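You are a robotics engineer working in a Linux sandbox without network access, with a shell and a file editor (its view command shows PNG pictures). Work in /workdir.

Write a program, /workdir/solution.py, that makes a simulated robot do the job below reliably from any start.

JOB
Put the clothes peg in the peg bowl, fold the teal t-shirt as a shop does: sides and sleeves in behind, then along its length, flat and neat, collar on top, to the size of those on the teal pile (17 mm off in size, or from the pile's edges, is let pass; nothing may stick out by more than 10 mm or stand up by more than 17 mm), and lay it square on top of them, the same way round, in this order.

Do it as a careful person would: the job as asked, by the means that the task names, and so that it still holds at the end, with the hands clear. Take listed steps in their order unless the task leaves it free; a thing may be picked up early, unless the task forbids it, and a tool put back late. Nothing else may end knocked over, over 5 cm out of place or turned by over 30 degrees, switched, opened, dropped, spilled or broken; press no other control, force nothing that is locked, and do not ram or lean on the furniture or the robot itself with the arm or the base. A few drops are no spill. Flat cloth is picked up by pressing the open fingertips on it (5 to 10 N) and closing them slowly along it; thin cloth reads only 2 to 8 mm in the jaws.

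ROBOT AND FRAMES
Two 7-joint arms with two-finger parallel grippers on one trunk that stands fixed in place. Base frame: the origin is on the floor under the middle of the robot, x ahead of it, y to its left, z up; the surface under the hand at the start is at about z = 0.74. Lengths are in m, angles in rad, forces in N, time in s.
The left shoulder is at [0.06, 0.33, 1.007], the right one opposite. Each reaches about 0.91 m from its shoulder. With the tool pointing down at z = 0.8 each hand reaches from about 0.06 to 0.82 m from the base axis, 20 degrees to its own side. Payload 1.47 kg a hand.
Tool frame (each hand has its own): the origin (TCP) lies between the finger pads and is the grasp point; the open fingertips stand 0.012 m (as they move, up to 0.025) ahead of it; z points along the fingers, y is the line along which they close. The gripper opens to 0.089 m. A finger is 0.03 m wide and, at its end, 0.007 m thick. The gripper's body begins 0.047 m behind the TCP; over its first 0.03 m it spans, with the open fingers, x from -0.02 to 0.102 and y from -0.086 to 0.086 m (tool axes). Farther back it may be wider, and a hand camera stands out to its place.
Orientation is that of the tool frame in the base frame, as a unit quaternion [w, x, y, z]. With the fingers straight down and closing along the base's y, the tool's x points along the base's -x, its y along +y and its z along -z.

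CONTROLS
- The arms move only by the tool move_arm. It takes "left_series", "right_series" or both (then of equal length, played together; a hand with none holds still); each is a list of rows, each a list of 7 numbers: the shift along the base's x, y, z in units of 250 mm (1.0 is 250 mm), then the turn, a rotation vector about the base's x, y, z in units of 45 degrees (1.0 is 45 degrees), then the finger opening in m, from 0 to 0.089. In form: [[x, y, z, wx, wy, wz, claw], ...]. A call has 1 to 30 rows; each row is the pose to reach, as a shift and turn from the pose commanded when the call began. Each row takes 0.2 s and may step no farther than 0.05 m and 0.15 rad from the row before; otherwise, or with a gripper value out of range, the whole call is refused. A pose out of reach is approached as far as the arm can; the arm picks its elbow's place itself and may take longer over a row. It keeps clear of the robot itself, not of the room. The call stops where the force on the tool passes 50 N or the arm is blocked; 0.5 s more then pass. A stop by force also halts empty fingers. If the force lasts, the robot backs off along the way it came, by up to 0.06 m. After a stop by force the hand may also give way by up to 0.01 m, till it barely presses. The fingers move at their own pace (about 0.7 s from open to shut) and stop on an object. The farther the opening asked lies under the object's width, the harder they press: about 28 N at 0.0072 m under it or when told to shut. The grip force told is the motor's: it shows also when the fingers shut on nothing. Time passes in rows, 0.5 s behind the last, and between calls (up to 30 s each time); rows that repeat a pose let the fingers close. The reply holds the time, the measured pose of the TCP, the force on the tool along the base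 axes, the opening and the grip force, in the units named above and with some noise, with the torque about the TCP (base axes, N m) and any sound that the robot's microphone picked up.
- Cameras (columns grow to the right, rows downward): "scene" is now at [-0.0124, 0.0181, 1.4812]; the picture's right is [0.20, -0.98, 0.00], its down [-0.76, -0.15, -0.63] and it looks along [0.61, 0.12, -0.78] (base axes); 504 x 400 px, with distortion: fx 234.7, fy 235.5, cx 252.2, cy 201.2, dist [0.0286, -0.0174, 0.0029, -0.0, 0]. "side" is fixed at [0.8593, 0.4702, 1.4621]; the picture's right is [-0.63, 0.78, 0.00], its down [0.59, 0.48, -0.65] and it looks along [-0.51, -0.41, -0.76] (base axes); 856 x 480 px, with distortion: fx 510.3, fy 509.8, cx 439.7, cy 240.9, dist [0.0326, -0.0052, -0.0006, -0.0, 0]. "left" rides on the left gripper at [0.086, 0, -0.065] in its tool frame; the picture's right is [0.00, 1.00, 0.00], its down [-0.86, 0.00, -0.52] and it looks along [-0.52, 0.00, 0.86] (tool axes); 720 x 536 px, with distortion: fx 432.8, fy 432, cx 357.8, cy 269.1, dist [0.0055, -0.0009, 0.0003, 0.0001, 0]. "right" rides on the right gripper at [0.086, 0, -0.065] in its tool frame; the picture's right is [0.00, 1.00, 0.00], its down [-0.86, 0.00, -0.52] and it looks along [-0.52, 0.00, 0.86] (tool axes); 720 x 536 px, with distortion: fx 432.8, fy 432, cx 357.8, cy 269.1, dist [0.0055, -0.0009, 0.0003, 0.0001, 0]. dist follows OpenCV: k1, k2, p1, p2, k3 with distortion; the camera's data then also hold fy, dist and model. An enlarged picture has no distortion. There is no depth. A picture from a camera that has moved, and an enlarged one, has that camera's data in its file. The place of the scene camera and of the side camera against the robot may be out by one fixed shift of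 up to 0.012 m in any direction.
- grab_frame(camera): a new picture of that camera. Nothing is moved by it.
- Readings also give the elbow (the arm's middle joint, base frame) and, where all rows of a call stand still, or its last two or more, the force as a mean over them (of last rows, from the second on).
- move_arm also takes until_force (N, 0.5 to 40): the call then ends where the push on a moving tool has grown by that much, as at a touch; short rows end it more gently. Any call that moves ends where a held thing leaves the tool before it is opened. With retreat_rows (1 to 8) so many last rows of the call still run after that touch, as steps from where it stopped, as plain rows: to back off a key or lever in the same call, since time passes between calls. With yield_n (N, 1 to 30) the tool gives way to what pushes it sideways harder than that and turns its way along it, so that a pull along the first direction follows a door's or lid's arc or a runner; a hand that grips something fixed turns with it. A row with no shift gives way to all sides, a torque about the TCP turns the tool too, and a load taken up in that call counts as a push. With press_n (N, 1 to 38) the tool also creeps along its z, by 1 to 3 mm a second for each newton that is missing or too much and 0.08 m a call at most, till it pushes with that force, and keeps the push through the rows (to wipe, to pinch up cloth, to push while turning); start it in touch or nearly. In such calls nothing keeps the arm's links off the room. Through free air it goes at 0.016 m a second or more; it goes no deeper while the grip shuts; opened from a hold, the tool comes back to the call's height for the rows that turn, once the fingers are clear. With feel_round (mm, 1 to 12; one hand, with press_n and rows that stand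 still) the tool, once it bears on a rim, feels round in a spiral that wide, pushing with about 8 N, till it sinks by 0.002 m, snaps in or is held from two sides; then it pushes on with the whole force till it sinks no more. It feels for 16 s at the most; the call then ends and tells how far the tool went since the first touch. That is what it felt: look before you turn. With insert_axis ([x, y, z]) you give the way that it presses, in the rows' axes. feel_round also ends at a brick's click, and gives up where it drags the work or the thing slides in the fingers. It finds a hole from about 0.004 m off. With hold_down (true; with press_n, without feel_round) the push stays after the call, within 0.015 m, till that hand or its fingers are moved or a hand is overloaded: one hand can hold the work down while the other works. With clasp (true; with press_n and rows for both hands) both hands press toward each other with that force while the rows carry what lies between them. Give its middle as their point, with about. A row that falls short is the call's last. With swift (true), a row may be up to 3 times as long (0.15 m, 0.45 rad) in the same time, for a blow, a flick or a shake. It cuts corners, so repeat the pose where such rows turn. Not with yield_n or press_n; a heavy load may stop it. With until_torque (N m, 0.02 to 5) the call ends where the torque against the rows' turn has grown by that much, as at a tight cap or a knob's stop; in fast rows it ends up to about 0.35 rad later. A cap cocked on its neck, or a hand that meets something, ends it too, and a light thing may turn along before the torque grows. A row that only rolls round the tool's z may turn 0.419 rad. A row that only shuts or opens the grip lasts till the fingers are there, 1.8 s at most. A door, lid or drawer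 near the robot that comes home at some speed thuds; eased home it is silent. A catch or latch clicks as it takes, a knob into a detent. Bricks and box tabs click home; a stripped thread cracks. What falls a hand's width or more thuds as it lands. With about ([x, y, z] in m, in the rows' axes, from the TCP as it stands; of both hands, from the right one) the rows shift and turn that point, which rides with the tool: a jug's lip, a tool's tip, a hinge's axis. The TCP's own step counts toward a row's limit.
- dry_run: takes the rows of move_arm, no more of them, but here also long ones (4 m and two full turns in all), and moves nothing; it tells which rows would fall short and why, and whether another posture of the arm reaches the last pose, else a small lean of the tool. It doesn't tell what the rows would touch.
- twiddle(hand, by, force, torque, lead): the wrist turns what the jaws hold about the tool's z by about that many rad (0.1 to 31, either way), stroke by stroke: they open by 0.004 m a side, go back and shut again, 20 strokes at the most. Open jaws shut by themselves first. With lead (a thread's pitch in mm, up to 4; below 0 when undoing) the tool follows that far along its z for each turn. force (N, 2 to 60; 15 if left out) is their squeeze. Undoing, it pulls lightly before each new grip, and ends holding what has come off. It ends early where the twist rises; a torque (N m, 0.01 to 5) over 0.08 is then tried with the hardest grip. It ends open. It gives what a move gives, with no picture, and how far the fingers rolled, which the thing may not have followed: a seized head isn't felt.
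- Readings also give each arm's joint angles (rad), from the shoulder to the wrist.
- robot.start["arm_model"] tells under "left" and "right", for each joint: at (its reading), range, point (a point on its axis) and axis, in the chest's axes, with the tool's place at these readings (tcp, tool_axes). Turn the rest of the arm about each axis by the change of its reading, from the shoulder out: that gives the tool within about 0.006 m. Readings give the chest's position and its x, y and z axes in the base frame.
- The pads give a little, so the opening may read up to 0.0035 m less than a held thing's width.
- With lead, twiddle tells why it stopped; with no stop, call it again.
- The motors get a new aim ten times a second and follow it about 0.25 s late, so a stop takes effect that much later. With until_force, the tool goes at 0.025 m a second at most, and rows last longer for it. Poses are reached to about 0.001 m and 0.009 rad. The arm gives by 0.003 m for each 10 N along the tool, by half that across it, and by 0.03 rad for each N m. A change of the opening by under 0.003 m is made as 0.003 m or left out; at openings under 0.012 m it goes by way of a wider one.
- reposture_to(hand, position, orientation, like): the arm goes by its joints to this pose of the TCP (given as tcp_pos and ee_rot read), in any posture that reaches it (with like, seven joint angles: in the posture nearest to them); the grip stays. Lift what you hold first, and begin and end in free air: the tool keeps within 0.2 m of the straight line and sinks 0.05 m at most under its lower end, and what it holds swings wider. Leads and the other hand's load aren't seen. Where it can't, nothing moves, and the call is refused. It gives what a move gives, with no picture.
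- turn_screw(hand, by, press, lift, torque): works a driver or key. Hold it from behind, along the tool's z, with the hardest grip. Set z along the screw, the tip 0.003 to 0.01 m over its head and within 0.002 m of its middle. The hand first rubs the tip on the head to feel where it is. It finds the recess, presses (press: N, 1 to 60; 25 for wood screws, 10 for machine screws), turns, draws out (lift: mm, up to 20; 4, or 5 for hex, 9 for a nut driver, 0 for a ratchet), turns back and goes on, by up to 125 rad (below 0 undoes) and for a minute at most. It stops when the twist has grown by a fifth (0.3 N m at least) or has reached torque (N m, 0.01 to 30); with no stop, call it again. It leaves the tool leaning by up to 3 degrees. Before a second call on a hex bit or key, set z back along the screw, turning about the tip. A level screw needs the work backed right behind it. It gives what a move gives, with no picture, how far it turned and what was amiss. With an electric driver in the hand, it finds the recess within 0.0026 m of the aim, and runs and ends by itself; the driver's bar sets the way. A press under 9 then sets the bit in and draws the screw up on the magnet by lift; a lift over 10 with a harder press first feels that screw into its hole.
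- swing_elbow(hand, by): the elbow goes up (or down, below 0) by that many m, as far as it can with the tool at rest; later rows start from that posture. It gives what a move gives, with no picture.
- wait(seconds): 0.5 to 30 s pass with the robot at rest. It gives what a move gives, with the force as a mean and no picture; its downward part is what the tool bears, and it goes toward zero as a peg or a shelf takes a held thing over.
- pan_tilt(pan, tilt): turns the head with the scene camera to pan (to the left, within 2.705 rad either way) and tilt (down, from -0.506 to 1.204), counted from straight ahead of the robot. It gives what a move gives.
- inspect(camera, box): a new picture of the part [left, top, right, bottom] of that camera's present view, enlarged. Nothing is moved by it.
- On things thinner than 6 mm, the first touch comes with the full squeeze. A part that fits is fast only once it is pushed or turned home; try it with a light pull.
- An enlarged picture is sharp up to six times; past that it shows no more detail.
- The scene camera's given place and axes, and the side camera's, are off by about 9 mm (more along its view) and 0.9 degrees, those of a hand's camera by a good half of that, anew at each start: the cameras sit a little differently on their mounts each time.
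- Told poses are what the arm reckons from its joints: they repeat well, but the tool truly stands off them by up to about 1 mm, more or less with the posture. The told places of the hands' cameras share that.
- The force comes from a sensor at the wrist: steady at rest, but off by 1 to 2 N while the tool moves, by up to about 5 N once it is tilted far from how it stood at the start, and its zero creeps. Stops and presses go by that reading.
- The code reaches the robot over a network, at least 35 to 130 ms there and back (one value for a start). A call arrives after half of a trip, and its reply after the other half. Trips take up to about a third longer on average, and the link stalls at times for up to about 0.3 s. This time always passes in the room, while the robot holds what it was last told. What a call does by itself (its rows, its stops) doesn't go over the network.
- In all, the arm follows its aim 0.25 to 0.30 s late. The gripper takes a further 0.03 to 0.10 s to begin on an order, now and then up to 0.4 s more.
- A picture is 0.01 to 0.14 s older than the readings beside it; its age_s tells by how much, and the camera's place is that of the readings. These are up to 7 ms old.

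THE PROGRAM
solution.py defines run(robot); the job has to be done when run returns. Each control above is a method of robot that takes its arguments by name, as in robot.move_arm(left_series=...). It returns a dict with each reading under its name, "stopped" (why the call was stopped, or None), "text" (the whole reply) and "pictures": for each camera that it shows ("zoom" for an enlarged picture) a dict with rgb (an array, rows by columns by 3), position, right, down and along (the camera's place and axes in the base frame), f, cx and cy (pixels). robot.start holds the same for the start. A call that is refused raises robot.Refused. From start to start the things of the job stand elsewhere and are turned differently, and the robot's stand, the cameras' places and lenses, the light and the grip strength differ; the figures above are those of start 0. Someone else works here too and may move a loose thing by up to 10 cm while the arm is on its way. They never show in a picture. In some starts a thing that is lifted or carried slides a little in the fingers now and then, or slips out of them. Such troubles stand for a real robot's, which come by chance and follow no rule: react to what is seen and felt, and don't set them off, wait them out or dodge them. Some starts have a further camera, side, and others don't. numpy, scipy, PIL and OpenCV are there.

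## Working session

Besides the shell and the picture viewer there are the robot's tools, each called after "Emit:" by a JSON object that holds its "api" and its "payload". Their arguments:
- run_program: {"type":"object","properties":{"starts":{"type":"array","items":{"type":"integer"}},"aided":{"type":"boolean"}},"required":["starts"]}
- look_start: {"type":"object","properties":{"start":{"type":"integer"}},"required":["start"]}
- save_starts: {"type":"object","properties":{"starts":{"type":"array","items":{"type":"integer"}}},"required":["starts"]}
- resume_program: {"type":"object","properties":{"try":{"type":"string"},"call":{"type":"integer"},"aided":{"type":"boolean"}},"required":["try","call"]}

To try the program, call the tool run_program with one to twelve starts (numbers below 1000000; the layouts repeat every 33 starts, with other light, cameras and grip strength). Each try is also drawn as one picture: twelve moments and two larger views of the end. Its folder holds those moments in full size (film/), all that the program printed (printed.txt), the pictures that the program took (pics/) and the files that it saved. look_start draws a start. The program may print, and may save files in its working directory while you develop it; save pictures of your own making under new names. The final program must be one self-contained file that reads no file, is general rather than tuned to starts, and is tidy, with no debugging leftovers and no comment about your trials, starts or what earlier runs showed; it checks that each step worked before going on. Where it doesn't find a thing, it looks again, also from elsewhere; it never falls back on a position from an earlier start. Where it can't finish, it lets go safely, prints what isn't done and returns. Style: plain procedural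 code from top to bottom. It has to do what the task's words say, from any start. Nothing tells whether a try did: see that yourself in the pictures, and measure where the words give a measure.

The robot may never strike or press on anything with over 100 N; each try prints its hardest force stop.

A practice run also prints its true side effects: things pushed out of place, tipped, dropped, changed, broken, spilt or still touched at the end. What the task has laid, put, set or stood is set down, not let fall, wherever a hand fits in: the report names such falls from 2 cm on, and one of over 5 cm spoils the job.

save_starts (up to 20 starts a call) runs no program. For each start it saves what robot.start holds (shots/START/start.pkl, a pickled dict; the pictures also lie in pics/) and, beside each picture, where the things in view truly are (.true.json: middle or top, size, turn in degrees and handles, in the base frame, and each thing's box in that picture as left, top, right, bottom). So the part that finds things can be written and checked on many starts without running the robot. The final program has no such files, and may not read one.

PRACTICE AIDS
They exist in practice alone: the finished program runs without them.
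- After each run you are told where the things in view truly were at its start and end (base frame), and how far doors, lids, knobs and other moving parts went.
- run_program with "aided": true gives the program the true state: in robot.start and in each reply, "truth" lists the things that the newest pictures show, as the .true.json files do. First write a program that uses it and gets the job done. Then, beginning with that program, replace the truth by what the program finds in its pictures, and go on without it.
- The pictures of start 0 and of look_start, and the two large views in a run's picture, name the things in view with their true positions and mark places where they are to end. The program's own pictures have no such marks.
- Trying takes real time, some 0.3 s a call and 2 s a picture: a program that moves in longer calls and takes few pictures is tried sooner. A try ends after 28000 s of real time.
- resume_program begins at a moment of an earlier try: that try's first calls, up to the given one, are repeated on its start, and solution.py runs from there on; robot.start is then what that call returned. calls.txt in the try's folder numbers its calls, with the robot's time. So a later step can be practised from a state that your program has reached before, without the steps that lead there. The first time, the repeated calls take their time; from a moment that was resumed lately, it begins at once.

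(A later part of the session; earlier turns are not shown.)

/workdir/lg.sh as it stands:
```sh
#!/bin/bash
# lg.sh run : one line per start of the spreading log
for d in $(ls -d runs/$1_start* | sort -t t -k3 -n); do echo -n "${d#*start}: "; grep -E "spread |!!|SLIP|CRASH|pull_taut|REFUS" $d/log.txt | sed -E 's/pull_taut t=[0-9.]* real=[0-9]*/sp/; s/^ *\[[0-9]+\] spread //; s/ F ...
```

Emit:
{"api": "run_program", "payload": {"starts": [14,24,26,28,46,62,37,63,76,83,84,93], "aided": true}}

```text
start 14: the program ran to its end; ended at 521 s after 307 calls; force stops 0; side effects: none; picture: runs/055_start14/film.png
truly, at the start (base frame, m): clothes peg middle [0.286, 0.172, 0.746], turned -144.0 degrees; peg bowl middle [0.286, -0.113, 0.763], turned -126.0 degrees; teal t-shirt middle [0.473, 0.4, 0.766], its own corners (two of the hem, then the upper outer ends) [[0.491, 0.398, 0.741], [0.445, 0.446, 0.741], [0.416, 0.476, 0.745], [0.554, 0.344, 0.741]], the middle of its top edge [0.446, 0.512, 0.741], 24% lying open; folded teal t-shirt middle [0.534, -0.013, 0.771], turned -118.0 degrees; folded teal t-shirt middle [0.543, -0.009, 0.75], turned -121.0 degrees
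truly, at the end (base frame, m): clothes peg middle [0.285, -0.114, 0.752], turned -136.0 degrees; peg bowl middle [0.286, -0.113, 0.763], turned -126.0 degrees; teal t-shirt middle [0.514, -0.006, 0.796], its own corners (two of the hem, then the upper outer ends) [[0.62, 0.004, 0.786], [0.562, -0.084, 0.783], [0.527, 0.006, 0.797], [0.576, 0.058, 0.787]], the middle of its top edge [0.602, -0.101, 0.783], 26% lying open; tool pack middle [0.36, -0.825, 0.752], turned -2.0 degrees; slip pot middle [0.395, -0.905, 0.76], turned -90.0 degrees

start 24: the program ran to its end; ended at 594 s after 344 calls; force stops 0; side effects: none; picture: runs/055_start24/film.png
truly, at the start (base frame, m): clothes peg middle [0.383, 0.081, 0.746], turned 53.0 degrees; peg bowl middle [0.407, -0.129, 0.763], turned -93.0 degrees; teal t-shirt middle [0.622, 0.206, 0.766], its own corners (two of the hem, then the upper outer ends) [[0.637, 0.195, 0.741], [0.619, 0.259, 0.741], [0.606, 0.3, 0.745], [0.668, 0.118, 0.741]], the middle of its top edge [0.65, 0.317, 0.741], 24% lying open; folded teal t-shirt middle [0.667, -0.142, 0.771], turned -86.0 degrees
truly, at the end (base frame, m): clothes peg middle [0.403, -0.128, 0.752], turned 30.0 degrees; peg bowl middle [0.407, -0.129, 0.763], turned -93.0 degrees; teal t-shirt middle [0.642, -0.143, 0.792], its own corners (two of the hem, then the upper outer ends) [[0.713, -0.059, 0.786], [0.69, -0.241, 0.768], [0.699, -0.149, 0.783], [0.698, -0.177, 0.8]], the middle of its top edge [0.776, -0.114, 0.783], 32% lying open

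start 26: the program ran to its end; ended at 491 s after 292 calls; force stops 0; side effects: none; picture: runs/055_start26/film.png
truly, at the start (base frame, m): clothes peg middle [0.348, 0.078, 0.746], turned 95.0 degrees; peg bowl middle [0.351, -0.08, 0.763], turned 98.0 degrees; teal t-shirt middle [0.588, 0.238, 0.766], its own corners (two of the hem, then the upper outer ends) [[0.603, 0.226, 0.741], [0.588, 0.291, 0.741], [0.578, 0.332, 0.745], [0.628, 0.147, 0.741]], the middle of its top edge [0.623, 0.347, 0.741], 24% lying open; folded teal t-shirt middle [0.622, -0.114, 0.771], turned -114.0 degrees; folded teal t-shirt middle [0.631, -0.109, 0.75], turned -117.0 degrees
truly, at the end (base frame, m): clothes peg middle [0.351, -0.08, 0.752], turned 125.0 degrees; peg bowl middle [0.351, -0.08, 0.763], turned 98.0 degrees; teal t-shirt middle [0.606, -0.111, 0.793], its own corners (two of the hem, then the upper outer ends) [[0.723, -0.095, 0.786], [0.648, -0.192, 0.783], [0.652, -0.116, 0.787], [0.632, -0.125, 0.791]], the middle of its top edge [0.722, -0.153, 0.783], 30% lying open

start 28: the program ran to its end; ended at 602 s after 354 calls; force stops 0; side effects: none; picture: runs/055_start28/film.png
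truly, at the start (base frame, m): clothes peg middle [0.386, 0.109, 0.746], turned -20.0 degrees; peg bowl middle [0.382, -0.151, 0.763], turned 151.0 degrees; teal t-shirt middle [0.626, 0.157, 0.766], its own corners (two of the hem, then the upper outer ends) [[0.642, 0.147, 0.741], [0.62, 0.21, 0.741], [0.605, 0.25, 0.745], [0.676, 0.072, 0.741]], the middle of its top edge [0.648, 0.27, 0.741], 24% lying open; folded teal t-shirt middle [0.653, -0.139, 0.771], turned -111.0 degrees; folded teal t-shirt middle [0.662, -0.135, 0.75], turned -113.0 degrees
truly, at the end (base frame, m): clothes peg middle [0.381, -0.151, 0.752], turned 29.0 degrees; peg bowl middle [0.382, -0.151, 0.763], turned 151.0 degrees; teal t-shirt middle [0.635, -0.126, 0.793], its own corners (two of the hem, then the upper outer ends) [[0.675, -0.128, 0.788], [0.714, -0.221, 0.79], [0.669, -0.061, 0.803], [0.739, -0.069, 0.772]], the middle of its top edge [0.709, -0.239, 0.787], 31% lying open

start 46: the program ran to its end; ended at 508 s after 293 calls; force stops 0; side effects: none; picture: runs/055_start46/film.png
truly, at the start (base frame, m): clothes peg middle [0.406, 0.039, 0.746], turned -83.0 degrees; peg bowl middle [0.34, -0.184, 0.763], turned 71.0 degrees; teal t-shirt middle [0.569, 0.187, 0.766], its own corners (two of the hem, then the upper outer ends) [[0.584, 0.176, 0.741], [0.566, 0.24, 0.741], [0.554, 0.28, 0.745], [0.614, 0.099, 0.741]], the middle of its top edge [0.598, 0.298, 0.741], 23% lying open; folded teal t-shirt middle [0.595, -0.239, 0.771], turned -79.0 degrees; folded teal t-shirt middle [0.606, -0.227, 0.75], turned -82.0 degrees
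truly, at the end (base frame, m): clothes peg middle [0.341, -0.184, 0.752], turned -61.0 degrees; peg bowl middle [0.34, -0.184, 0.763], turned 71.0 degrees; teal t-shirt middle [0.583, -0.24, 0.794], its own corners (two of the hem, then the upper outer ends) [[0.66, -0.198, 0.784], [0.636, -0.322, 0.794], [0.646, -0.289, 0.784], [0.618, -0.244, 0.786]], the middle of its top edge [0.706, -0.206, 0.783], 31% lying open

start 62: the program ran to its end; ended at 531 s after 309 calls; force stops 0; side effects: none; picture: runs/055_start62/film.png
truly, at the start (base frame, m): clothes peg middle [0.382, -0.087, 0.746], turned -93.0 degrees; peg bowl middle [0.341, -0.202, 0.763], turned -89.0 degrees; teal t-shirt middle [0.484, 0.192, 0.766], its own corners (two of the hem, then the upper outer ends) [[0.501, 0.183, 0.741], [0.477, 0.245, 0.741], [0.461, 0.284, 0.745], [0.538, 0.109, 0.741]], the middle of its top edge [0.503, 0.306, 0.741], 24% lying open; folded teal t-shirt middle [0.62, -0.206, 0.771], turned -56.0 degrees; folded teal t-shirt middle [0.624, -0.201, 0.75], turned -59.0 degrees
truly, at the end (base frame, m): clothes peg middle [0.342, -0.204, 0.752], turned -62.0 degrees; peg bowl middle [0.341, -0.202, 0.763], turned -89.0 degrees; teal t-shirt middle [0.613, -0.215, 0.793], its own corners (two of the hem, then the upper outer ends) [[0.631, -0.103, 0.783], [0.698, -0.217, 0.783], [0.666, -0.174, 0.783], [0.615, -0.228, 0.797]], the middle of its top edge [0.718, -0.138, 0.782], 32% lying open

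start 37: the program ran to its end; ended at 551 s after 329 calls; force stops 0; side effects: none; picture: runs/055_start37/film.png
truly, at the start (base frame, m): clothes peg middle [0.471, 0.173, 0.746], turned -159.0 degrees; peg bowl middle [0.399, -0.182, 0.763], turned -86.0 degrees; teal t-shirt middle [0.593, 0.288, 0.766], its own corners (two of the hem, then the upper outer ends) [[0.611, 0.282, 0.741], [0.574, 0.338, 0.741], [0.551, 0.373, 0.745], [0.662, 0.217, 0.741]], the middle of its top edge [0.587, 0.402, 0.741], 24% lying open; folded teal t-shirt middle [0.628, -0.036, 0.771], turned -83.0 degrees; folded teal t-shirt middle [0.64, -0.027, 0.75], turned -86.0 degrees
truly, at the end (base frame, m): clothes peg middle [0.398, -0.178, 0.752], turned 124.0 degrees; peg bowl middle [0.399, -0.182, 0.763], turned -86.0 degrees; teal t-shirt middle [0.611, -0.034, 0.794], its own corners (two of the hem, then the upper outer ends) [[0.704, 0.016, 0.79], [0.679, -0.068, 0.785], [0.645, -0.018, 0.79], [0.673, -0.062, 0.792]], the middle of its top edge [0.738, -0.021, 0.783], 29% lying open

start 63: the program ran to its end; ended at 554 s after 332 calls; force stops 0; side effects: none; picture: runs/055_start63/film.png
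truly, at the start (base frame, m): clothes peg middle [0.483, 0.026, 0.746], turned 135.0 degrees; peg bowl middle [0.453, -0.255, 0.763], turned 93.0 degrees; teal t-shirt middle [0.577, 0.173, 0.766], its own corners (two of the hem, then the upper outer ends) [[0.59, 0.159, 0.741], [0.583, 0.226, 0.741], [0.578, 0.268, 0.745], [0.607, 0.079, 0.741]], the middle of its top edge [0.624, 0.278, 0.741], 24% lying open; folded teal t-shirt middle [0.727, -0.11, 0.771], turned -101.0 degrees; folded teal t-shirt middle [0.736, -0.112, 0.75], turned -104.0 degrees
truly, at the end (base frame, m): clothes peg middle [0.446, -0.257, 0.752], turned -169.0 degrees; peg bowl middle [0.453, -0.255, 0.763], turned 93.0 degrees; teal t-shirt middle [0.711, -0.105, 0.795], its own corners (two of the hem, then the upper outer ends) [[0.81, -0.096, 0.783], [0.774, -0.16, 0.789], [0.715, -0.136, 0.794], [0.722, -0.138, 0.804]], the middle of its top edge [0.835, -0.117, 0.783], 28% lying open

start 76: the program ran to its end; ended at 574 s after 340 calls; force stops 0; side effects: none; picture: runs/055_start76/film.png
truly, at the start (base frame, m): clothes peg middle [0.441, 0.096, 0.746], turned 53.0 degrees; peg bowl middle [0.409, -0.155, 0.763], turned -12.0 degrees; teal t-shirt middle [0.67, 0.209, 0.766], its own corners (two of the hem, then the upper outer ends) [[0.684, 0.197, 0.741], [0.671, 0.263, 0.741], [0.662, 0.304, 0.745], [0.708, 0.118, 0.741]], the middle of its top edge [0.707, 0.318, 0.741], 24% lying open; folded teal t-shirt middle [0.662, -0.105, 0.771], turned -72.0 degrees; folded teal t-shirt middle [0.671, -0.095, 0.75], turned -74.0 degrees
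truly, at the end (base frame, m): clothes peg middle [0.409, -0.153, 0.752], turned -54.0 degrees; peg bowl middle [0.409, -0.155, 0.763], turned -12.0 degrees; teal t-shirt middle [0.652, -0.109, 0.794], its own corners (two of the hem, then the upper outer ends) [[0.698, -0.015, 0.788], [0.735, -0.147, 0.788], [0.722, -0.102, 0.79], [0.717, -0.086, 0.783]], the middle of its top edge [0.767, -0.06, 0.783], 31% lying open

start 83: the program ran to its end; ended at 540 s after 313 calls; force stops 0; side effects: none; picture: runs/055_start83/film.png
truly, at the start (base frame, m): clothes peg middle [0.338, 0.175, 0.746], turned -139.0 degrees; peg bowl middle [0.344, -0.081, 0.763], turned -94.0 degrees; teal t-shirt middle [0.571, 0.261, 0.766], its own corners (two of the hem, then the upper outer ends) [[0.587, 0.251, 0.741], [0.565, 0.314, 0.741], [0.551, 0.354, 0.745], [0.62, 0.175, 0.741]], the middle of its top edge [0.594, 0.373, 0.741], 23% lying open; folded teal t-shirt middle [0.625, -0.022, 0.771], turned -103.0 degrees; folded teal t-shirt middle [0.634, -0.023, 0.75], turned -106.0 degrees
truly, at the end (base frame, m): clothes peg middle [0.339, -0.083, 0.752], turned -138.0 degrees; peg bowl middle [0.344, -0.081, 0.763], turned -94.0 degrees; teal t-shirt middle [0.612, -0.02, 0.795], its own corners (two of the hem, then the upper outer ends) [[0.713, -0.01, 0.783], [0.678, -0.084, 0.783], [0.662, 0.0, 0.793], [0.627, -0.083, 0.805]], the middle of its top edge [0.73, -0.045, 0.783], 27% lying open; tool pack middle [0.41, -0.875, 0.752], turned -2.0 degrees

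start 84: the program ran to its end; ended at 464 s after 263 calls; force stops 0; side effects: smock pile was pushed out of place; smock is still touched; picture: runs/055_start84/film.png
truly, at the start (base frame, m): clothes peg middle [0.418, 0.306, 0.746], turned 53.0 degrees; peg bowl middle [0.379, 0.014, 0.763], turned -78.0 degrees; teal t-shirt middle [0.523, 0.397, 0.766], its own corners (two of the hem, then the upper outer ends) [[0.541, 0.393, 0.741], [0.501, 0.446, 0.741], [0.474, 0.479, 0.745], [0.598, 0.333, 0.741]], the middle of its top edge [0.508, 0.511, 0.741], 24% lying open; folded teal t-shirt middle [0.681, 0.01, 0.771], turned -74.0 degrees; folded teal t-shirt middle [0.691, 0.022, 0.75], turned -77.0 degrees
truly, at the end (base frame, m): clothes peg middle [0.38, 0.013, 0.752], turned -45.0 degrees; peg bowl middle [0.379, 0.014, 0.763], turned -78.0 degrees; teal t-shirt middle [0.512, -0.216, 0.756], its own corners (two of the hem, then the upper outer ends) [[0.688, -0.22, 0.762], [0.603, -0.093, 0.742], [0.499, -0.237, 0.764], [0.438, -0.233, 0.749]], the middle of its top edge [0.44, -0.119, 0.745], 34% lying open; folded teal t-shirt middle [0.689, -0.071, 0.771], turned -9.0 degrees; folded teal t-shirt middle [0.732, -0.071, 0.75], turned -13.0 degrees

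start 93: the program ran to its end; ended at 570 s after 341 calls; force stops 0; side effects: none; picture: runs/055_start93/film.png
truly, at the start (base frame, m): clothes peg middle [0.488, 0.003, 0.746], turned 151.0 degrees; peg bowl middle [0.435, -0.151, 0.763], turned 24.0 degrees; teal t-shirt middle [0.663, 0.202, 0.766], its own corners (two of the hem, then the upper outer ends) [[0.681, 0.196, 0.741], [0.645, 0.253, 0.741], [0.622, 0.288, 0.745], [0.731, 0.13, 0.741]], the middle of its top edge [0.659, 0.317, 0.741], 24% lying open; folded teal t-shirt middle [0.672, -0.206, 0.771], turned -105.0 degrees; folded teal t-shirt middle [0.682, -0.206, 0.75], turned -108.0 degrees
truly, at the end (base frame, m): clothes peg middle [0.429, -0.155, 0.752], turned -155.0 degrees; peg bowl middle [0.435, -0.151, 0.763], turned 24.0 degrees; teal t-shirt middle [0.66, -0.2, 0.793], its own corners (two of the hem, then the upper outer ends) [[0.75, -0.189, 0.785], [0.722, -0.29, 0.785], [0.683, -0.177, 0.788], [0.697, -0.227, 0.791]], the middle of its top edge [0.787, -0.237, 0.783], 31% lying open
```

```bash
cd /workdir; ls; ls dev src; wc -l src/*; ./lg.sh 055 | head -100
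```

```text
__pycache__
dev
fin.py
hm.py
last.sh
lays.pkl
lays.py
lg.sh
mont.py
off.py
pics
runs
sees.py
shots
show.py
solution.py
src
src_X
src_Y
start0
t1.py
t2.py
t3.py
t4.py
t5.py
t6.py
t7.py
t8.py
top.py
tv.py
v
dev:
b.sh
dbg.py
e1.py
e2.py
e3.py
e4.py
e5.py
e6.py
lay.py
lib0.py
mk.sh
x1.py
x2.py
x3.py
x4.py
x5.py
x6.py
x7.py
x8.py
y1.py
y2.py
y3.py
y4.py

src:
a_base.py
b_see.py
c_calib.py
d_cloth.py
e_peg.py
f_unfold.py
g_fold.py
  305 src/a_base.py
  151 src/b_see.py
   44 src/c_calib.py
  258 src/d_cloth.py
  199 src/e_peg.py
  168 src/f_unfold.py
  199 src/g_fold.py
 1324 total
14: REFUSED reposture_to it found no way there; nothing moved;None 0;string 1;sp 0.46;ends 1;sp 0.305;hem 1 0.002;

24: None 0;string 1;sp 0.46;ends 1;sp 0.46;ends 2;sp 0.29;hem 1 0.0001;

26: None 0;string 1;sp 0.46;ends 1;sp 0.3;hem 1 0.0;

28: None 0;string 1;sp 0.49;ends 1;sp 0.475;ends 2;sp 0.3;hem 1 0.0;

37: None 0;string 1;sp 0.46;ends 1;sp 0.29;hem 1 0.0003;

46: None 0;string 1;sp 0.445;ends 1;sp 0.3;hem 1 0.0;

62: None 0;string 1;sp 0.46;ends 1;sp 0.3;hem 1 0.0;

63: None 0;string 1;sp 0.46;ends 1;sp 0.475;ends 2;sp 0.3;hem 1 0.0001;

76: None 0;string 1;sp 0.46;ends 1;sp 0.46;ends 2;sp 0.29;hem 1 0.0;

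83: None 0;string 1;sp 0.475;ends 1;sp 0.3;hem 1 0.0;

84: None 0;string 1;sp 0.46;ends 1;sp 0.305;hem 1 0.0001;SLIP lay_on_pile 0.03 0.0036;CRASH File "solution.py", line 1409, in run | File "solution.py", line;

93: None 0;string 1;sp 0.46;ends 1;sp 0.475;ends 2;sp 0.305;hem 1 0.0003;
```

```bash
cd /workdir; cat src/a_base.py src/b_see.py
```

```text
"""Put the clothes peg in its bowl, fold the teal t-shirt and lay it on the pile.

Lengths are in metres, angles in degrees. A heading is a direction on the table, counted from +x toward +y.
"""
from types import SimpleNamespace

import cv2
import numpy as np
from scipy import ndimage
from scipy.optimize import least_squares
from scipy.spatial import cKDTree
from scipy.spatial.transform import Rotation

HANDS = ("left", "right")
SIDE = {"left": 1, "right": -1}
SHOULDER = {hand: np.array([0.06, 0.33 * SIDE[hand], 1.007]) for hand in HANDS}
WRIST_AT = 0.247                            # wrist behind the TCP
WRIST_NEAR = (0.20, 0.26)                   # its least distance from the other and from its own shoulder
WRIST_FAR = 0.628                           # its greatest distance from its own shoulder
GRIPPER_CORNERS = [(x, y * side, -0.075) for x, y in ((-0.025, 0.055), (0.105, 0.03)) for side in (1, -1)]
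CAMERA_AT = np.array([0.086, 0.0, -0.065])  # hand camera in the tool frame
CAMERA_PITCH = 31.2
TIP = 0.024                                 # fingertips ahead of the TCP, jaws near shut
OPEN = 0.089
TABLE_Z = 0.74
UP = np.array([0.0, 0.0, 1.0])

PILE_HEIGHT, BOWL_HEIGHT, BOWL_RADIUS = 0.042, 0.044, 0.063
# The left half of the spread shirt as (along from the hem, across), with its sleeve and without.
SHIRT_SHAPE = [(0, 0.155), (0.255, 0.155), (0.24, 0.195), (0.33, 0.24), (0.395, 0.135), (0.435, 0.05)]
BODY_SHAPE = [(0, 0.155), (0.37, 0.15), (0.395, 0.135), (0.435, 0.05)]
NECK_SHAPE = (0, 0.03, 0.05, 0.062, 0.09), (-0.009, -0.007, 0, -0.012, -0.026)  # its top edge, from the middle out
HEM_WIDTH = 0.305
HALF_WIDTH, HEM_HALF_WIDTH = 0.091, 0.085

ME = SimpleNamespace(robot=None, now=None, claw=None, mount={}, wood={}, table=None, bowl=None, pile=None)


class Unfinished(Exception):
    """A step of the job that could not be done."""


# ---------------------------------------------------------------- geometry

def toward(heading):
    return np.stack([np.cos(np.radians(heading)), np.sin(np.radians(heading))], -1)


def level(heading):
    return np.stack([np.cos(np.radians(heading)), np.sin(np.radians(heading)), np.zeros_like(heading)], -1)


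def heading_of(vector):
    return float(np.degrees(np.arctan2(vector[1], vector[0])))


def wrap(angle, period=360):
    return (angle + period / 2) % period - period / 2


def length(vector):
    return np.linalg.norm(vector, axis=-1)


def at(xy, height):
    """The point that high above the table."""
    return np.insert(np.asarray(xy, float)[..., :2], 2, TABLE_Z + height, axis=-1)


def to_world(frame, points):
    """Frames are (x, y, heading); their own axes run along the heading and to its left."""
    axes = np.array([toward(frame[2]), toward(frame[2] + 90)])
    return np.asarray(points) @ axes + frame[:2]


def to_frame(frame, points):
    axes = np.array([toward(frame[2]), toward(frame[2] + 90)])
    return (np.asarray(points)[..., :2] - frame[:2]) @ axes.T


def spin(angle):
    return Rotation.from_rotvec(np.radians(angle)[..., None] * UP)


def swing(heading, angle):
    """The turn that swings hanging fingertips toward a heading."""
    return Rotation.from_rotvec(np.radians(angle)[..., None] * level(heading - 90))


def down(yaw, pitch=0.0):
    """Fingers down, closing across yaw, with the camera on that side and the tips swung toward it."""
    return swing(yaw, pitch) * spin(yaw) * Rotation.from_euler("x", 180, degrees=True)


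# ---------------------------------------------------------------- arms

def other(hand):
    return HANDS[hand == "left"]


def bearing(hand, point):
    return heading_of(np.asarray(point)[:2] - SHOULDER[hand][:2])


def distance(hand, point):
    return length(np.asarray(point)[..., :2] - SHOULDER[hand][:2])


def wrist_span(hand, tip, turn):
    """How far the arm has to stretch from shoulder to wrist, for one turn of the tool or many."""
    axis = turn.apply(UP)
    arm = tip - (WRIST_AT + TIP) * axis - SHOULDER[hand]
    along = np.sum(arm * axis, -1)
    return np.hypot(along, length(arm - along[..., None] * axis) - 0.076)


def leeway(points):
    """How far points are from the pile and the bowl, seen from above."""
    if ME.pile is None:
        return np.ones(points.shape[:-1])
    return np.minimum(outside(ME.pile, points) - 0.005, length(points[..., :2] - ME.bowl) - BOWL_RADIUS)


def faults(hand, tip, turns):
    """For each turn of the tool: by how much the arm falls short, or wrist and gripper lack room."""
    wrists = tip - (WRIST_AT + TIP) * turns.apply(UP)
    lacks = [wrist_span(hand, tip, turns) - WRIST_FAR]
    lacks += [2 * (WRIST_NEAR[side == hand] - length(wrists - SHOULDER[side])) for side in HANDS]
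    for corner in GRIPPER_CORNERS:
        points = tip + turns.apply(corner)
        lacks.append(3 * (TABLE_Z + 0.008 + BOWL_HEIGHT * (leeway(points) < 0.025) - points[:, 2]))
    return np.maximum(lacks, 0).sum(0)


def leaned(hand, tip, turn):
    """The tool's turn, leaned as little as lets the arm reach there with wrist and gripper clear of everything."""
    angles, offsets = np.mgrid[0:101:2, 0:360:15].reshape(2, -1)
    turns = swing(bearing(hand, tip) + offsets, angles) * turn
    cost = 3500 * faults(hand, tip, turns) + angles * (1 + 0.5 * np.abs(np.sin(np.radians(offsets))))
    return turns[int(cost.argmin())]


def easy_yaw(hand, point, yaw):
    """Of the two yaws with the same closing line, the one with the camera away from the shoulder."""
    heading = bearing(hand, point)
    return heading + wrap(yaw - heading, 180)


def command(name, **arguments):
    reply = getattr(ME.robot, name)(**arguments)
    if "left_tcp_pos" in reply:
        ME.now = reply
    return reply


def turn_of(hand):
    w, x, y, z = ME.now[hand + "_ee_rot"]
    return Rotation.from_quat([x, y, z, w])


def tip_of(hand):
    return np.array(ME.now[hand + "_tcp_pos"]) + TIP * turn_of(hand).apply(UP)


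def force_on(hand):
    return np.array(ME.now[hand + "_contact_force"])


def jaws(hand):
    return ME.now[hand + "_grip_width"]


def pose(tip=None, turn=None, claw=None):
    """A way point of the fingertips; what is left out stays as it was."""
    return tip, turn, claw


def rows_for(ways, step, turn_step):
    """Cut each hand's way points into equally many rows of (TCP, turn, opening)."""
    last = {hand: (tip_of(hand), turn_of(hand), ME.claw[hand]) for hand in ways}
    rows = {hand: [] for hand in ways}
    for index in range(max(map(len, ways.values()))):
        goal, count = {}, 1
        for hand, way in ways.items():
            given = way[min(index, len(way) - 1)]
            goal[hand] = [old if new is None else new for old, new in zip(last[hand], given)]
            angle = (goal[hand][1] * last[hand][1].inv()).magnitude()
            shift = length(goal[hand][0] - last[hand][0]) + TIP * angle
            count = max(count, int(np.ceil(shift / step)), int(np.ceil(angle / turn_step)))
        for hand in ways:
            (tip0, turn0, _), (tip1, turn1, claw) = last[hand], goal[hand]
            rotation = (turn1 * turn0.inv()).as_rotvec()
            for part in np.arange(1, count + 1) / count:
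                turn = Rotation.from_rotvec(rotation * part) * turn0
                rows[hand].append((tip0 + (tip1 - tip0) * part - TIP * turn.apply(UP), turn, claw))
        last = goal
    return rows


def move(ways, step=0.042, **options):
    """Run the fingertips of one or both hands through way points. True if they all arrive."""
    rows = rows_for(ways, step, 0.38 if options.get("swift") else 0.135)
    for first in range(0, len(next(iter(rows.values()))), 30):
        series = {}
        for hand in ways:
            origin, back = np.array(ME.now[hand + "_tcp_pos"]), turn_of(hand).inv()
            part = rows[hand][first:first + 30]
            series[hand + "_series"] = [
                [*map(float, (tcp - origin) / 0.25), *map(float, (turn * back).as_rotvec() / (np.pi / 4)), float(claw)]
                for tcp, turn, claw in part]
            ME.claw[hand] = part[-1][2]
        reply = command("move_arm", **series, **options)
        if reply["stopped"] or "out of reach" in reply["text"]:
            return False
    return True


def travel(hand, tip, turn):
    """Go through free air to a pose, arriving with the elbow up and all joints far from their ends."""
    sign, heading = -SIDE[hand], bearing(hand, tip)
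    roll = wrap(heading - heading_of((swing(heading, -lean_of(turn, heading)) * turn).apply([1, 0, 0])))
    like = [sign * np.radians(heading), 0.0, 0.0, 1.4, 0.0, 1.4, sign * np.radians(roll)]
    x, y, z, w = map(float, turn.as_quat())
    try:
        reply = command("reposture_to", hand=hand, position=[*map(float, tip - TIP * turn.apply(UP))],
                        orientation=[w, x, y, z], like=[*map(float, like)])
        if not reply["stopped"]:
            return True
    except ME.robot.Refused:
        pass
    return move({hand: [pose(tip, turn)]})


def lean_of(turn, heading):
    axis = turn.apply(UP)
    return np.degrees(np.arctan2(axis[:2] @ toward(heading), -axis[2]))


def parking(hand):
    return np.array([0.22, 0.60 * SIDE[hand]])


def park(hand):
    """Stand a hand beside the robot, out of the way and out of the head's view."""
    travel(hand, at(parking(hand), 0.27), down(45 * SIDE[hand]))


# ---------------------------------------------------------------- pictures

def picture(camera):
    """A new picture, with a hand camera's place corrected for how it sits on its mount."""
    return remounted(camera, ME.robot.grab_frame(camera=camera)["pictures"][camera], ME.mount.get(camera, np.zeros(6)))


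def remounted(camera, told, error):
    axes = np.array([told["right"], told["down"], told["along"]])
    lens = np.array([[told["f"], 0, told["cx"]], [0, told.get("fy", told["f"]), told["cy"]], [0, 0, 1]])
    return SimpleNamespace(camera=camera, told=told, rgb=told["rgb"], lens=lens,
                           dist=np.array(told.get("dist", np.zeros(5)), float),
                           place=np.array(told["position"]) + error[:3] @ axes,
                           axes=Rotation.from_rotvec(error[3:]).as_matrix().T @ axes)


def project(view, points):
    local = (np.asarray(points) - view.place) @ view.axes.T
    depth = np.maximum(local[..., 2], 1e-3)
    x, y = np.clip(local[..., 0] / depth, -1.6, 1.6), np.clip(local[..., 1] / depth, -1.6, 1.6)
    k1, k2, p1, p2, k3 = view.dist
    r2 = x * x + y * y
    gain = 1 + r2 * (k1 + r2 * (k2 + r2 * k3))
    bent = np.stack([x * gain + 2 * p1 * x * y + p2 * (r2 + 2 * x * x),
                     y * gain + 2 * p2 * x * y + p1 * (r2 + 2 * y * y)], -1)
    return bent * np.diag(view.lens)[:2] + view.lens[:2, 2]


def rays(view, pixels):
    flat = cv2.undistortPoints(np.asarray(pixels, float).reshape(-1, 1, 2), view.lens, view.dist).reshape(-1, 2)
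    return np.column_stack([flat, np.ones(len(flat))]) @ view.axes


def on_level(view, pixels, height):
    """Where pixels lie on a level that high above the table."""
    ray = rays(view, pixels)
    return (view.place + ray * (TABLE_Z + height - view.place[2]) / ray[:, 2:])[:, :2]


def look(hand, spot, yaw=None, height=0.48):
    """A picture from above a spot, the hand camera looking straight down if the arm reaches that."""
    yaw = bearing(hand, spot) if yaw is None else yaw
    heading = bearing(hand, spot)
    for slant in range(0, 50, 4):
        turn = swing(heading, slant) * down(yaw, CAMERA_PITCH)
        camera = at(spot, 0) - height * swing(heading, slant).apply(-UP)
        tip = camera + turn.apply(TIP * UP - CAMERA_AT)
        if wrist_span(hand, tip, turn) <= WRIST_FAR:
            break
    travel(hand, tip, turn)
    if ME.claw[hand] < OPEN:
        move({hand: [pose(claw=OPEN)]})
    return picture(hand)


def begin(robot):
    ME.robot, ME.now, ME.mount, ME.wood, ME.pile = robot, robot.start, {}, {}, None
    ME.claw = {hand: jaws(hand) for hand in HANDS}


# ---------------------------------------------------------------- seeing

def tints(view):
    """Per pixel: how much greener, bluer and brighter than the table's wood it is, as logarithms."""
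    logs = np.log(cv2.GaussianBlur(view.rgb.astype(np.float32), (0, 0), 0.7) + 6)
    tint = np.dstack([logs[..., 1] - logs[..., 0], logs[..., 2] - logs[..., 0], logs.mean(2)])
    pixels = np.mgrid[:tint.shape[1]:6, :tint.shape[0]:6].reshape(2, -1).T
    ahead = pixels[length(on_level(view, pixels, 0) - [0.65, 0.15]) < 0.45]
    warm = tint[ahead[:, 1], ahead[:, 0]]
    warm = warm[(warm[:, 1] < -0.08) & (warm[:, 1] < warm[:, 0] - 0.07) & (warm[:, 2] > 3.9)]
    if len(warm) > 300:
        warm = warm[warm[:, 1] < np.percentile(warm[:, 1], 30) + 0.12]
        ME.wood[view.camera] = np.median(warm[warm[:, 2] >= np.percentile(warm[:, 2], 35)], axis=0)
    return tint - ME.wood.get(view.camera, np.float32([-0.15, -0.38, 5.0]))


def unhidden(view):
    """The pixels that a hand camera's own open fingers leave free, or all pixels of the head camera."""
    rows, columns = np.indices(view.rgb.shape[:2])
    if view.camera not in HANDS:
        return rows >= 0
    x, y = (columns - view.lens[0, 2]) / view.lens[0, 0], (rows - view.lens[1, 2]) / view.lens[1, 1]
    return (y < 0.17) | (np.abs(x) < 0.39) | (np.abs(x) > 0.68 + 0.6 * (y - 0.17))


def plan_view(view, middle, reach, cell, height=0.0):
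    """The picture as a square map round a spot: tints, and which cells show teal cloth, white, or anything."""
    steps = np.arange(-reach, reach, cell)
    points = np.stack(np.meshgrid(middle[0] + steps, middle[1] + steps, [TABLE_Z + height], indexing="ij"), -1)[:, :, 0]
    pixels = project(view, points).astype(np.float32)
    tint = cv2.remap(tints(view), pixels, None, cv2.INTER_LINEAR)
    seen = cv2.remap(unhidden(view).astype(np.float32), pixels, None, cv2.INTER_LINEAR) > 0.99
    green, blue, bright = np.moveaxis(tint, 2, 0)
    return SimpleNamespace(xy=points[..., :2], cell=cell, seen=seen, green=green, blue=blue, bright=bright,
                           teal=seen & (green > 0.47) & (blue > 0.6),
                           white=seen & (green > 0.05) & (green <= 0.47) & (blue > 0.2) & (bright > -0.5),
                           wood=seen & (np.abs(green) < 0.09) & (np.abs(blue) < 0.2) & (bright > -0.6))


def disc(radius):
    return cv2.getStructuringElement(cv2.MORPH_ELLIPSE, (2 * int(round(radius)) + 1,) * 2)


def opened(mask, radius):
    return cv2.morphologyEx(mask.astype(np.uint8), cv2.MORPH_OPEN, disc(radius)) > 0


def closed(mask, radius):
    return cv2.morphologyEx(mask.astype(np.uint8), cv2.MORPH_CLOSE, disc(radius)) > 0


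def grown(mask, radius):
    return cv2.dilate(mask.astype(np.uint8), disc(radius)) > 0


def blobs(mask, cell, least):
    """The connected parts of a mask with at least that area, largest first."""
    count, labels, stats, _ = cv2.connectedComponentsWithStats(mask.astype(np.uint8))
    order = sorted(range(1, count), key=lambda label: -stats[label, cv2.CC_STAT_AREA])
    return [labels == label for label in order if stats[label, cv2.CC_STAT_AREA] * cell ** 2 >= least]


def border(chart, blob):
    cells = max(cv2.findContours(blob.astype(np.uint8), cv2.RETR_EXTERNAL, cv2.CHAIN_APPROX_NONE)[0], key=len)[:, 0]
    return chart.xy[cells[:, 1], cells[:, 0]]


def box(frame, size):
    return SimpleNamespace(frame=np.array(frame, float), size=np.array(size, float))


def outside(area, points):
    """How far points lie outside a box; below zero inside it."""
    over = np.abs(to_frame(area.frame, points)) - area.size / 2
    return length(np.maximum(over, 0)) + np.minimum(over.max(-1), 0)


def smallest_box(points, heading):
    """The least rectangle round points, with the one of its four headings that is nearest to the given one."""
    angle = cv2.minAreaRect(np.float32(points * 1000))[2]
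    frame = np.array([0, 0, heading + wrap(angle - heading, 90)])
    local = to_frame(frame, points)
    return box([*to_world(frame, (local.max(0) + local.min(0)) / 2), frame[2]], np.ptp(local, axis=0))


def find_table(chart):
    tops = blobs(opened(ndimage.binary_fill_holes(closed(chart.wood, 2)), 0.05 / chart.cell), chart.cell, 0.2)
    if not tops:
        return None
    table = smallest_box(chart.xy[tops[0]], 0)
    local = to_frame(table.frame, chart.xy[tops[0]])
    ends = []
    for axis in (0, 1):
        lanes = np.round(local[:, 1 - axis] / 0.02)
        ends.append(np.percentile([(-local[lanes == lane, axis].min(), local[lanes == lane, axis].max())
                                   for lane in np.unique(lanes)], 60, axis=0) * [-1, 1])
    return box([*to_world(table.frame, np.mean(ends, axis=1)), table.frame[2]], np.ptp(ends, axis=1))


def find_bowl(chart, table):
    """The middle of a reddish ring of the bowl's size round a pale patch; a part of it may be hidden."""
    steps = np.arange(-int(0.07 / chart.cell), int(0.07 / chart.cell) + 1) * chart.cell
    radius = np.hypot(*np.meshgrid(steps, steps))

    def mean_in(shape, values):
        return cv2.filter2D(np.float32(values * chart.seen), -1, np.float32(shape / shape.sum()))

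    red = np.clip(-chart.green / 0.25, 0, 1)
    pale = mean_in(radius < BOWL_RADIUS - 0.01, np.clip(chart.blue / 0.25, 0, 1) * (chart.green < 0.4))
    ring = mean_in(np.abs(radius - BOWL_RADIUS + 0.003) < 0.003, red) - mean_in(radius < BOWL_RADIUS - 0.01, red)
    score = ring * pale * (outside(table, chart.xy) < 0)
    return chart.xy.reshape(-1, 2)[score.argmax()] if score.max() > 0.12 else None


def find_print(chart, table):
    """The points of the largest white patch that is set in teal cloth."""
    for blob in blobs(opened(chart.white & (outside(table, chart.xy) < 0), 0.004 / chart.cell), chart.cell, 0.0015):
        around = grown(blob, 0.016 / chart.cell) & ~grown(blob, 0.008 / chart.cell)
        if chart.teal[around].mean() > 0.55 and blob.sum() * chart.cell ** 2 < 0.008:
            return chart.xy[blob]
    return None


def pegness(chart):
    """How much darker and yellower than the wood round it each cell is."""
    score = np.where(chart.seen, -chart.blue - 0.6 * chart.bright, 0).astype(np.float32)
    weight = chart.wood.astype(np.float32)
    sigma = 0.025 / chart.cell
    usual = cv2.GaussianBlur(score * weight, (0, 0), sigma) / (cv2.GaussianBlur(weight, (0, 0), sigma) + 1e-3)
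    return score - usual


def find_peg(chart, table, bowl, misses=()):
    """A slim dark bar of a peg's size on the bare table, as a box; spots that proved empty are left out."""
    bare = (outside(table, chart.xy) < -0.006) & chart.seen
    for spot in (bowl, *misses):
        bare &= length(chart.xy - spot) > 0.066
    bare &= ~grown(chart.green > 0.25, 0.004 / chart.cell)
    score = np.where(bare, pegness(chart), 0)
    best, peg = 0, None
    for blob in blobs(closed(score > 0.16, 0.004 / chart.cell), chart.cell, 0.0003):
        points = chart.xy[blob]
        spread, axes = np.linalg.eigh(np.cov(points.T))
        wide, long = np.sqrt(12 * spread)
        worth = np.mean(score[blob] + np.maximum(-chart.blue[blob], 0)) * np.exp(
            -((long - 0.075) / 0.025) ** 2 - ((wide - 0.02) / 0.015) ** 2)
        if worth > max(best, 0.04):
            best, peg = worth, box([*points.mean(0), heading_of(axes[:, 1])], [long, wide])
    return peg
```

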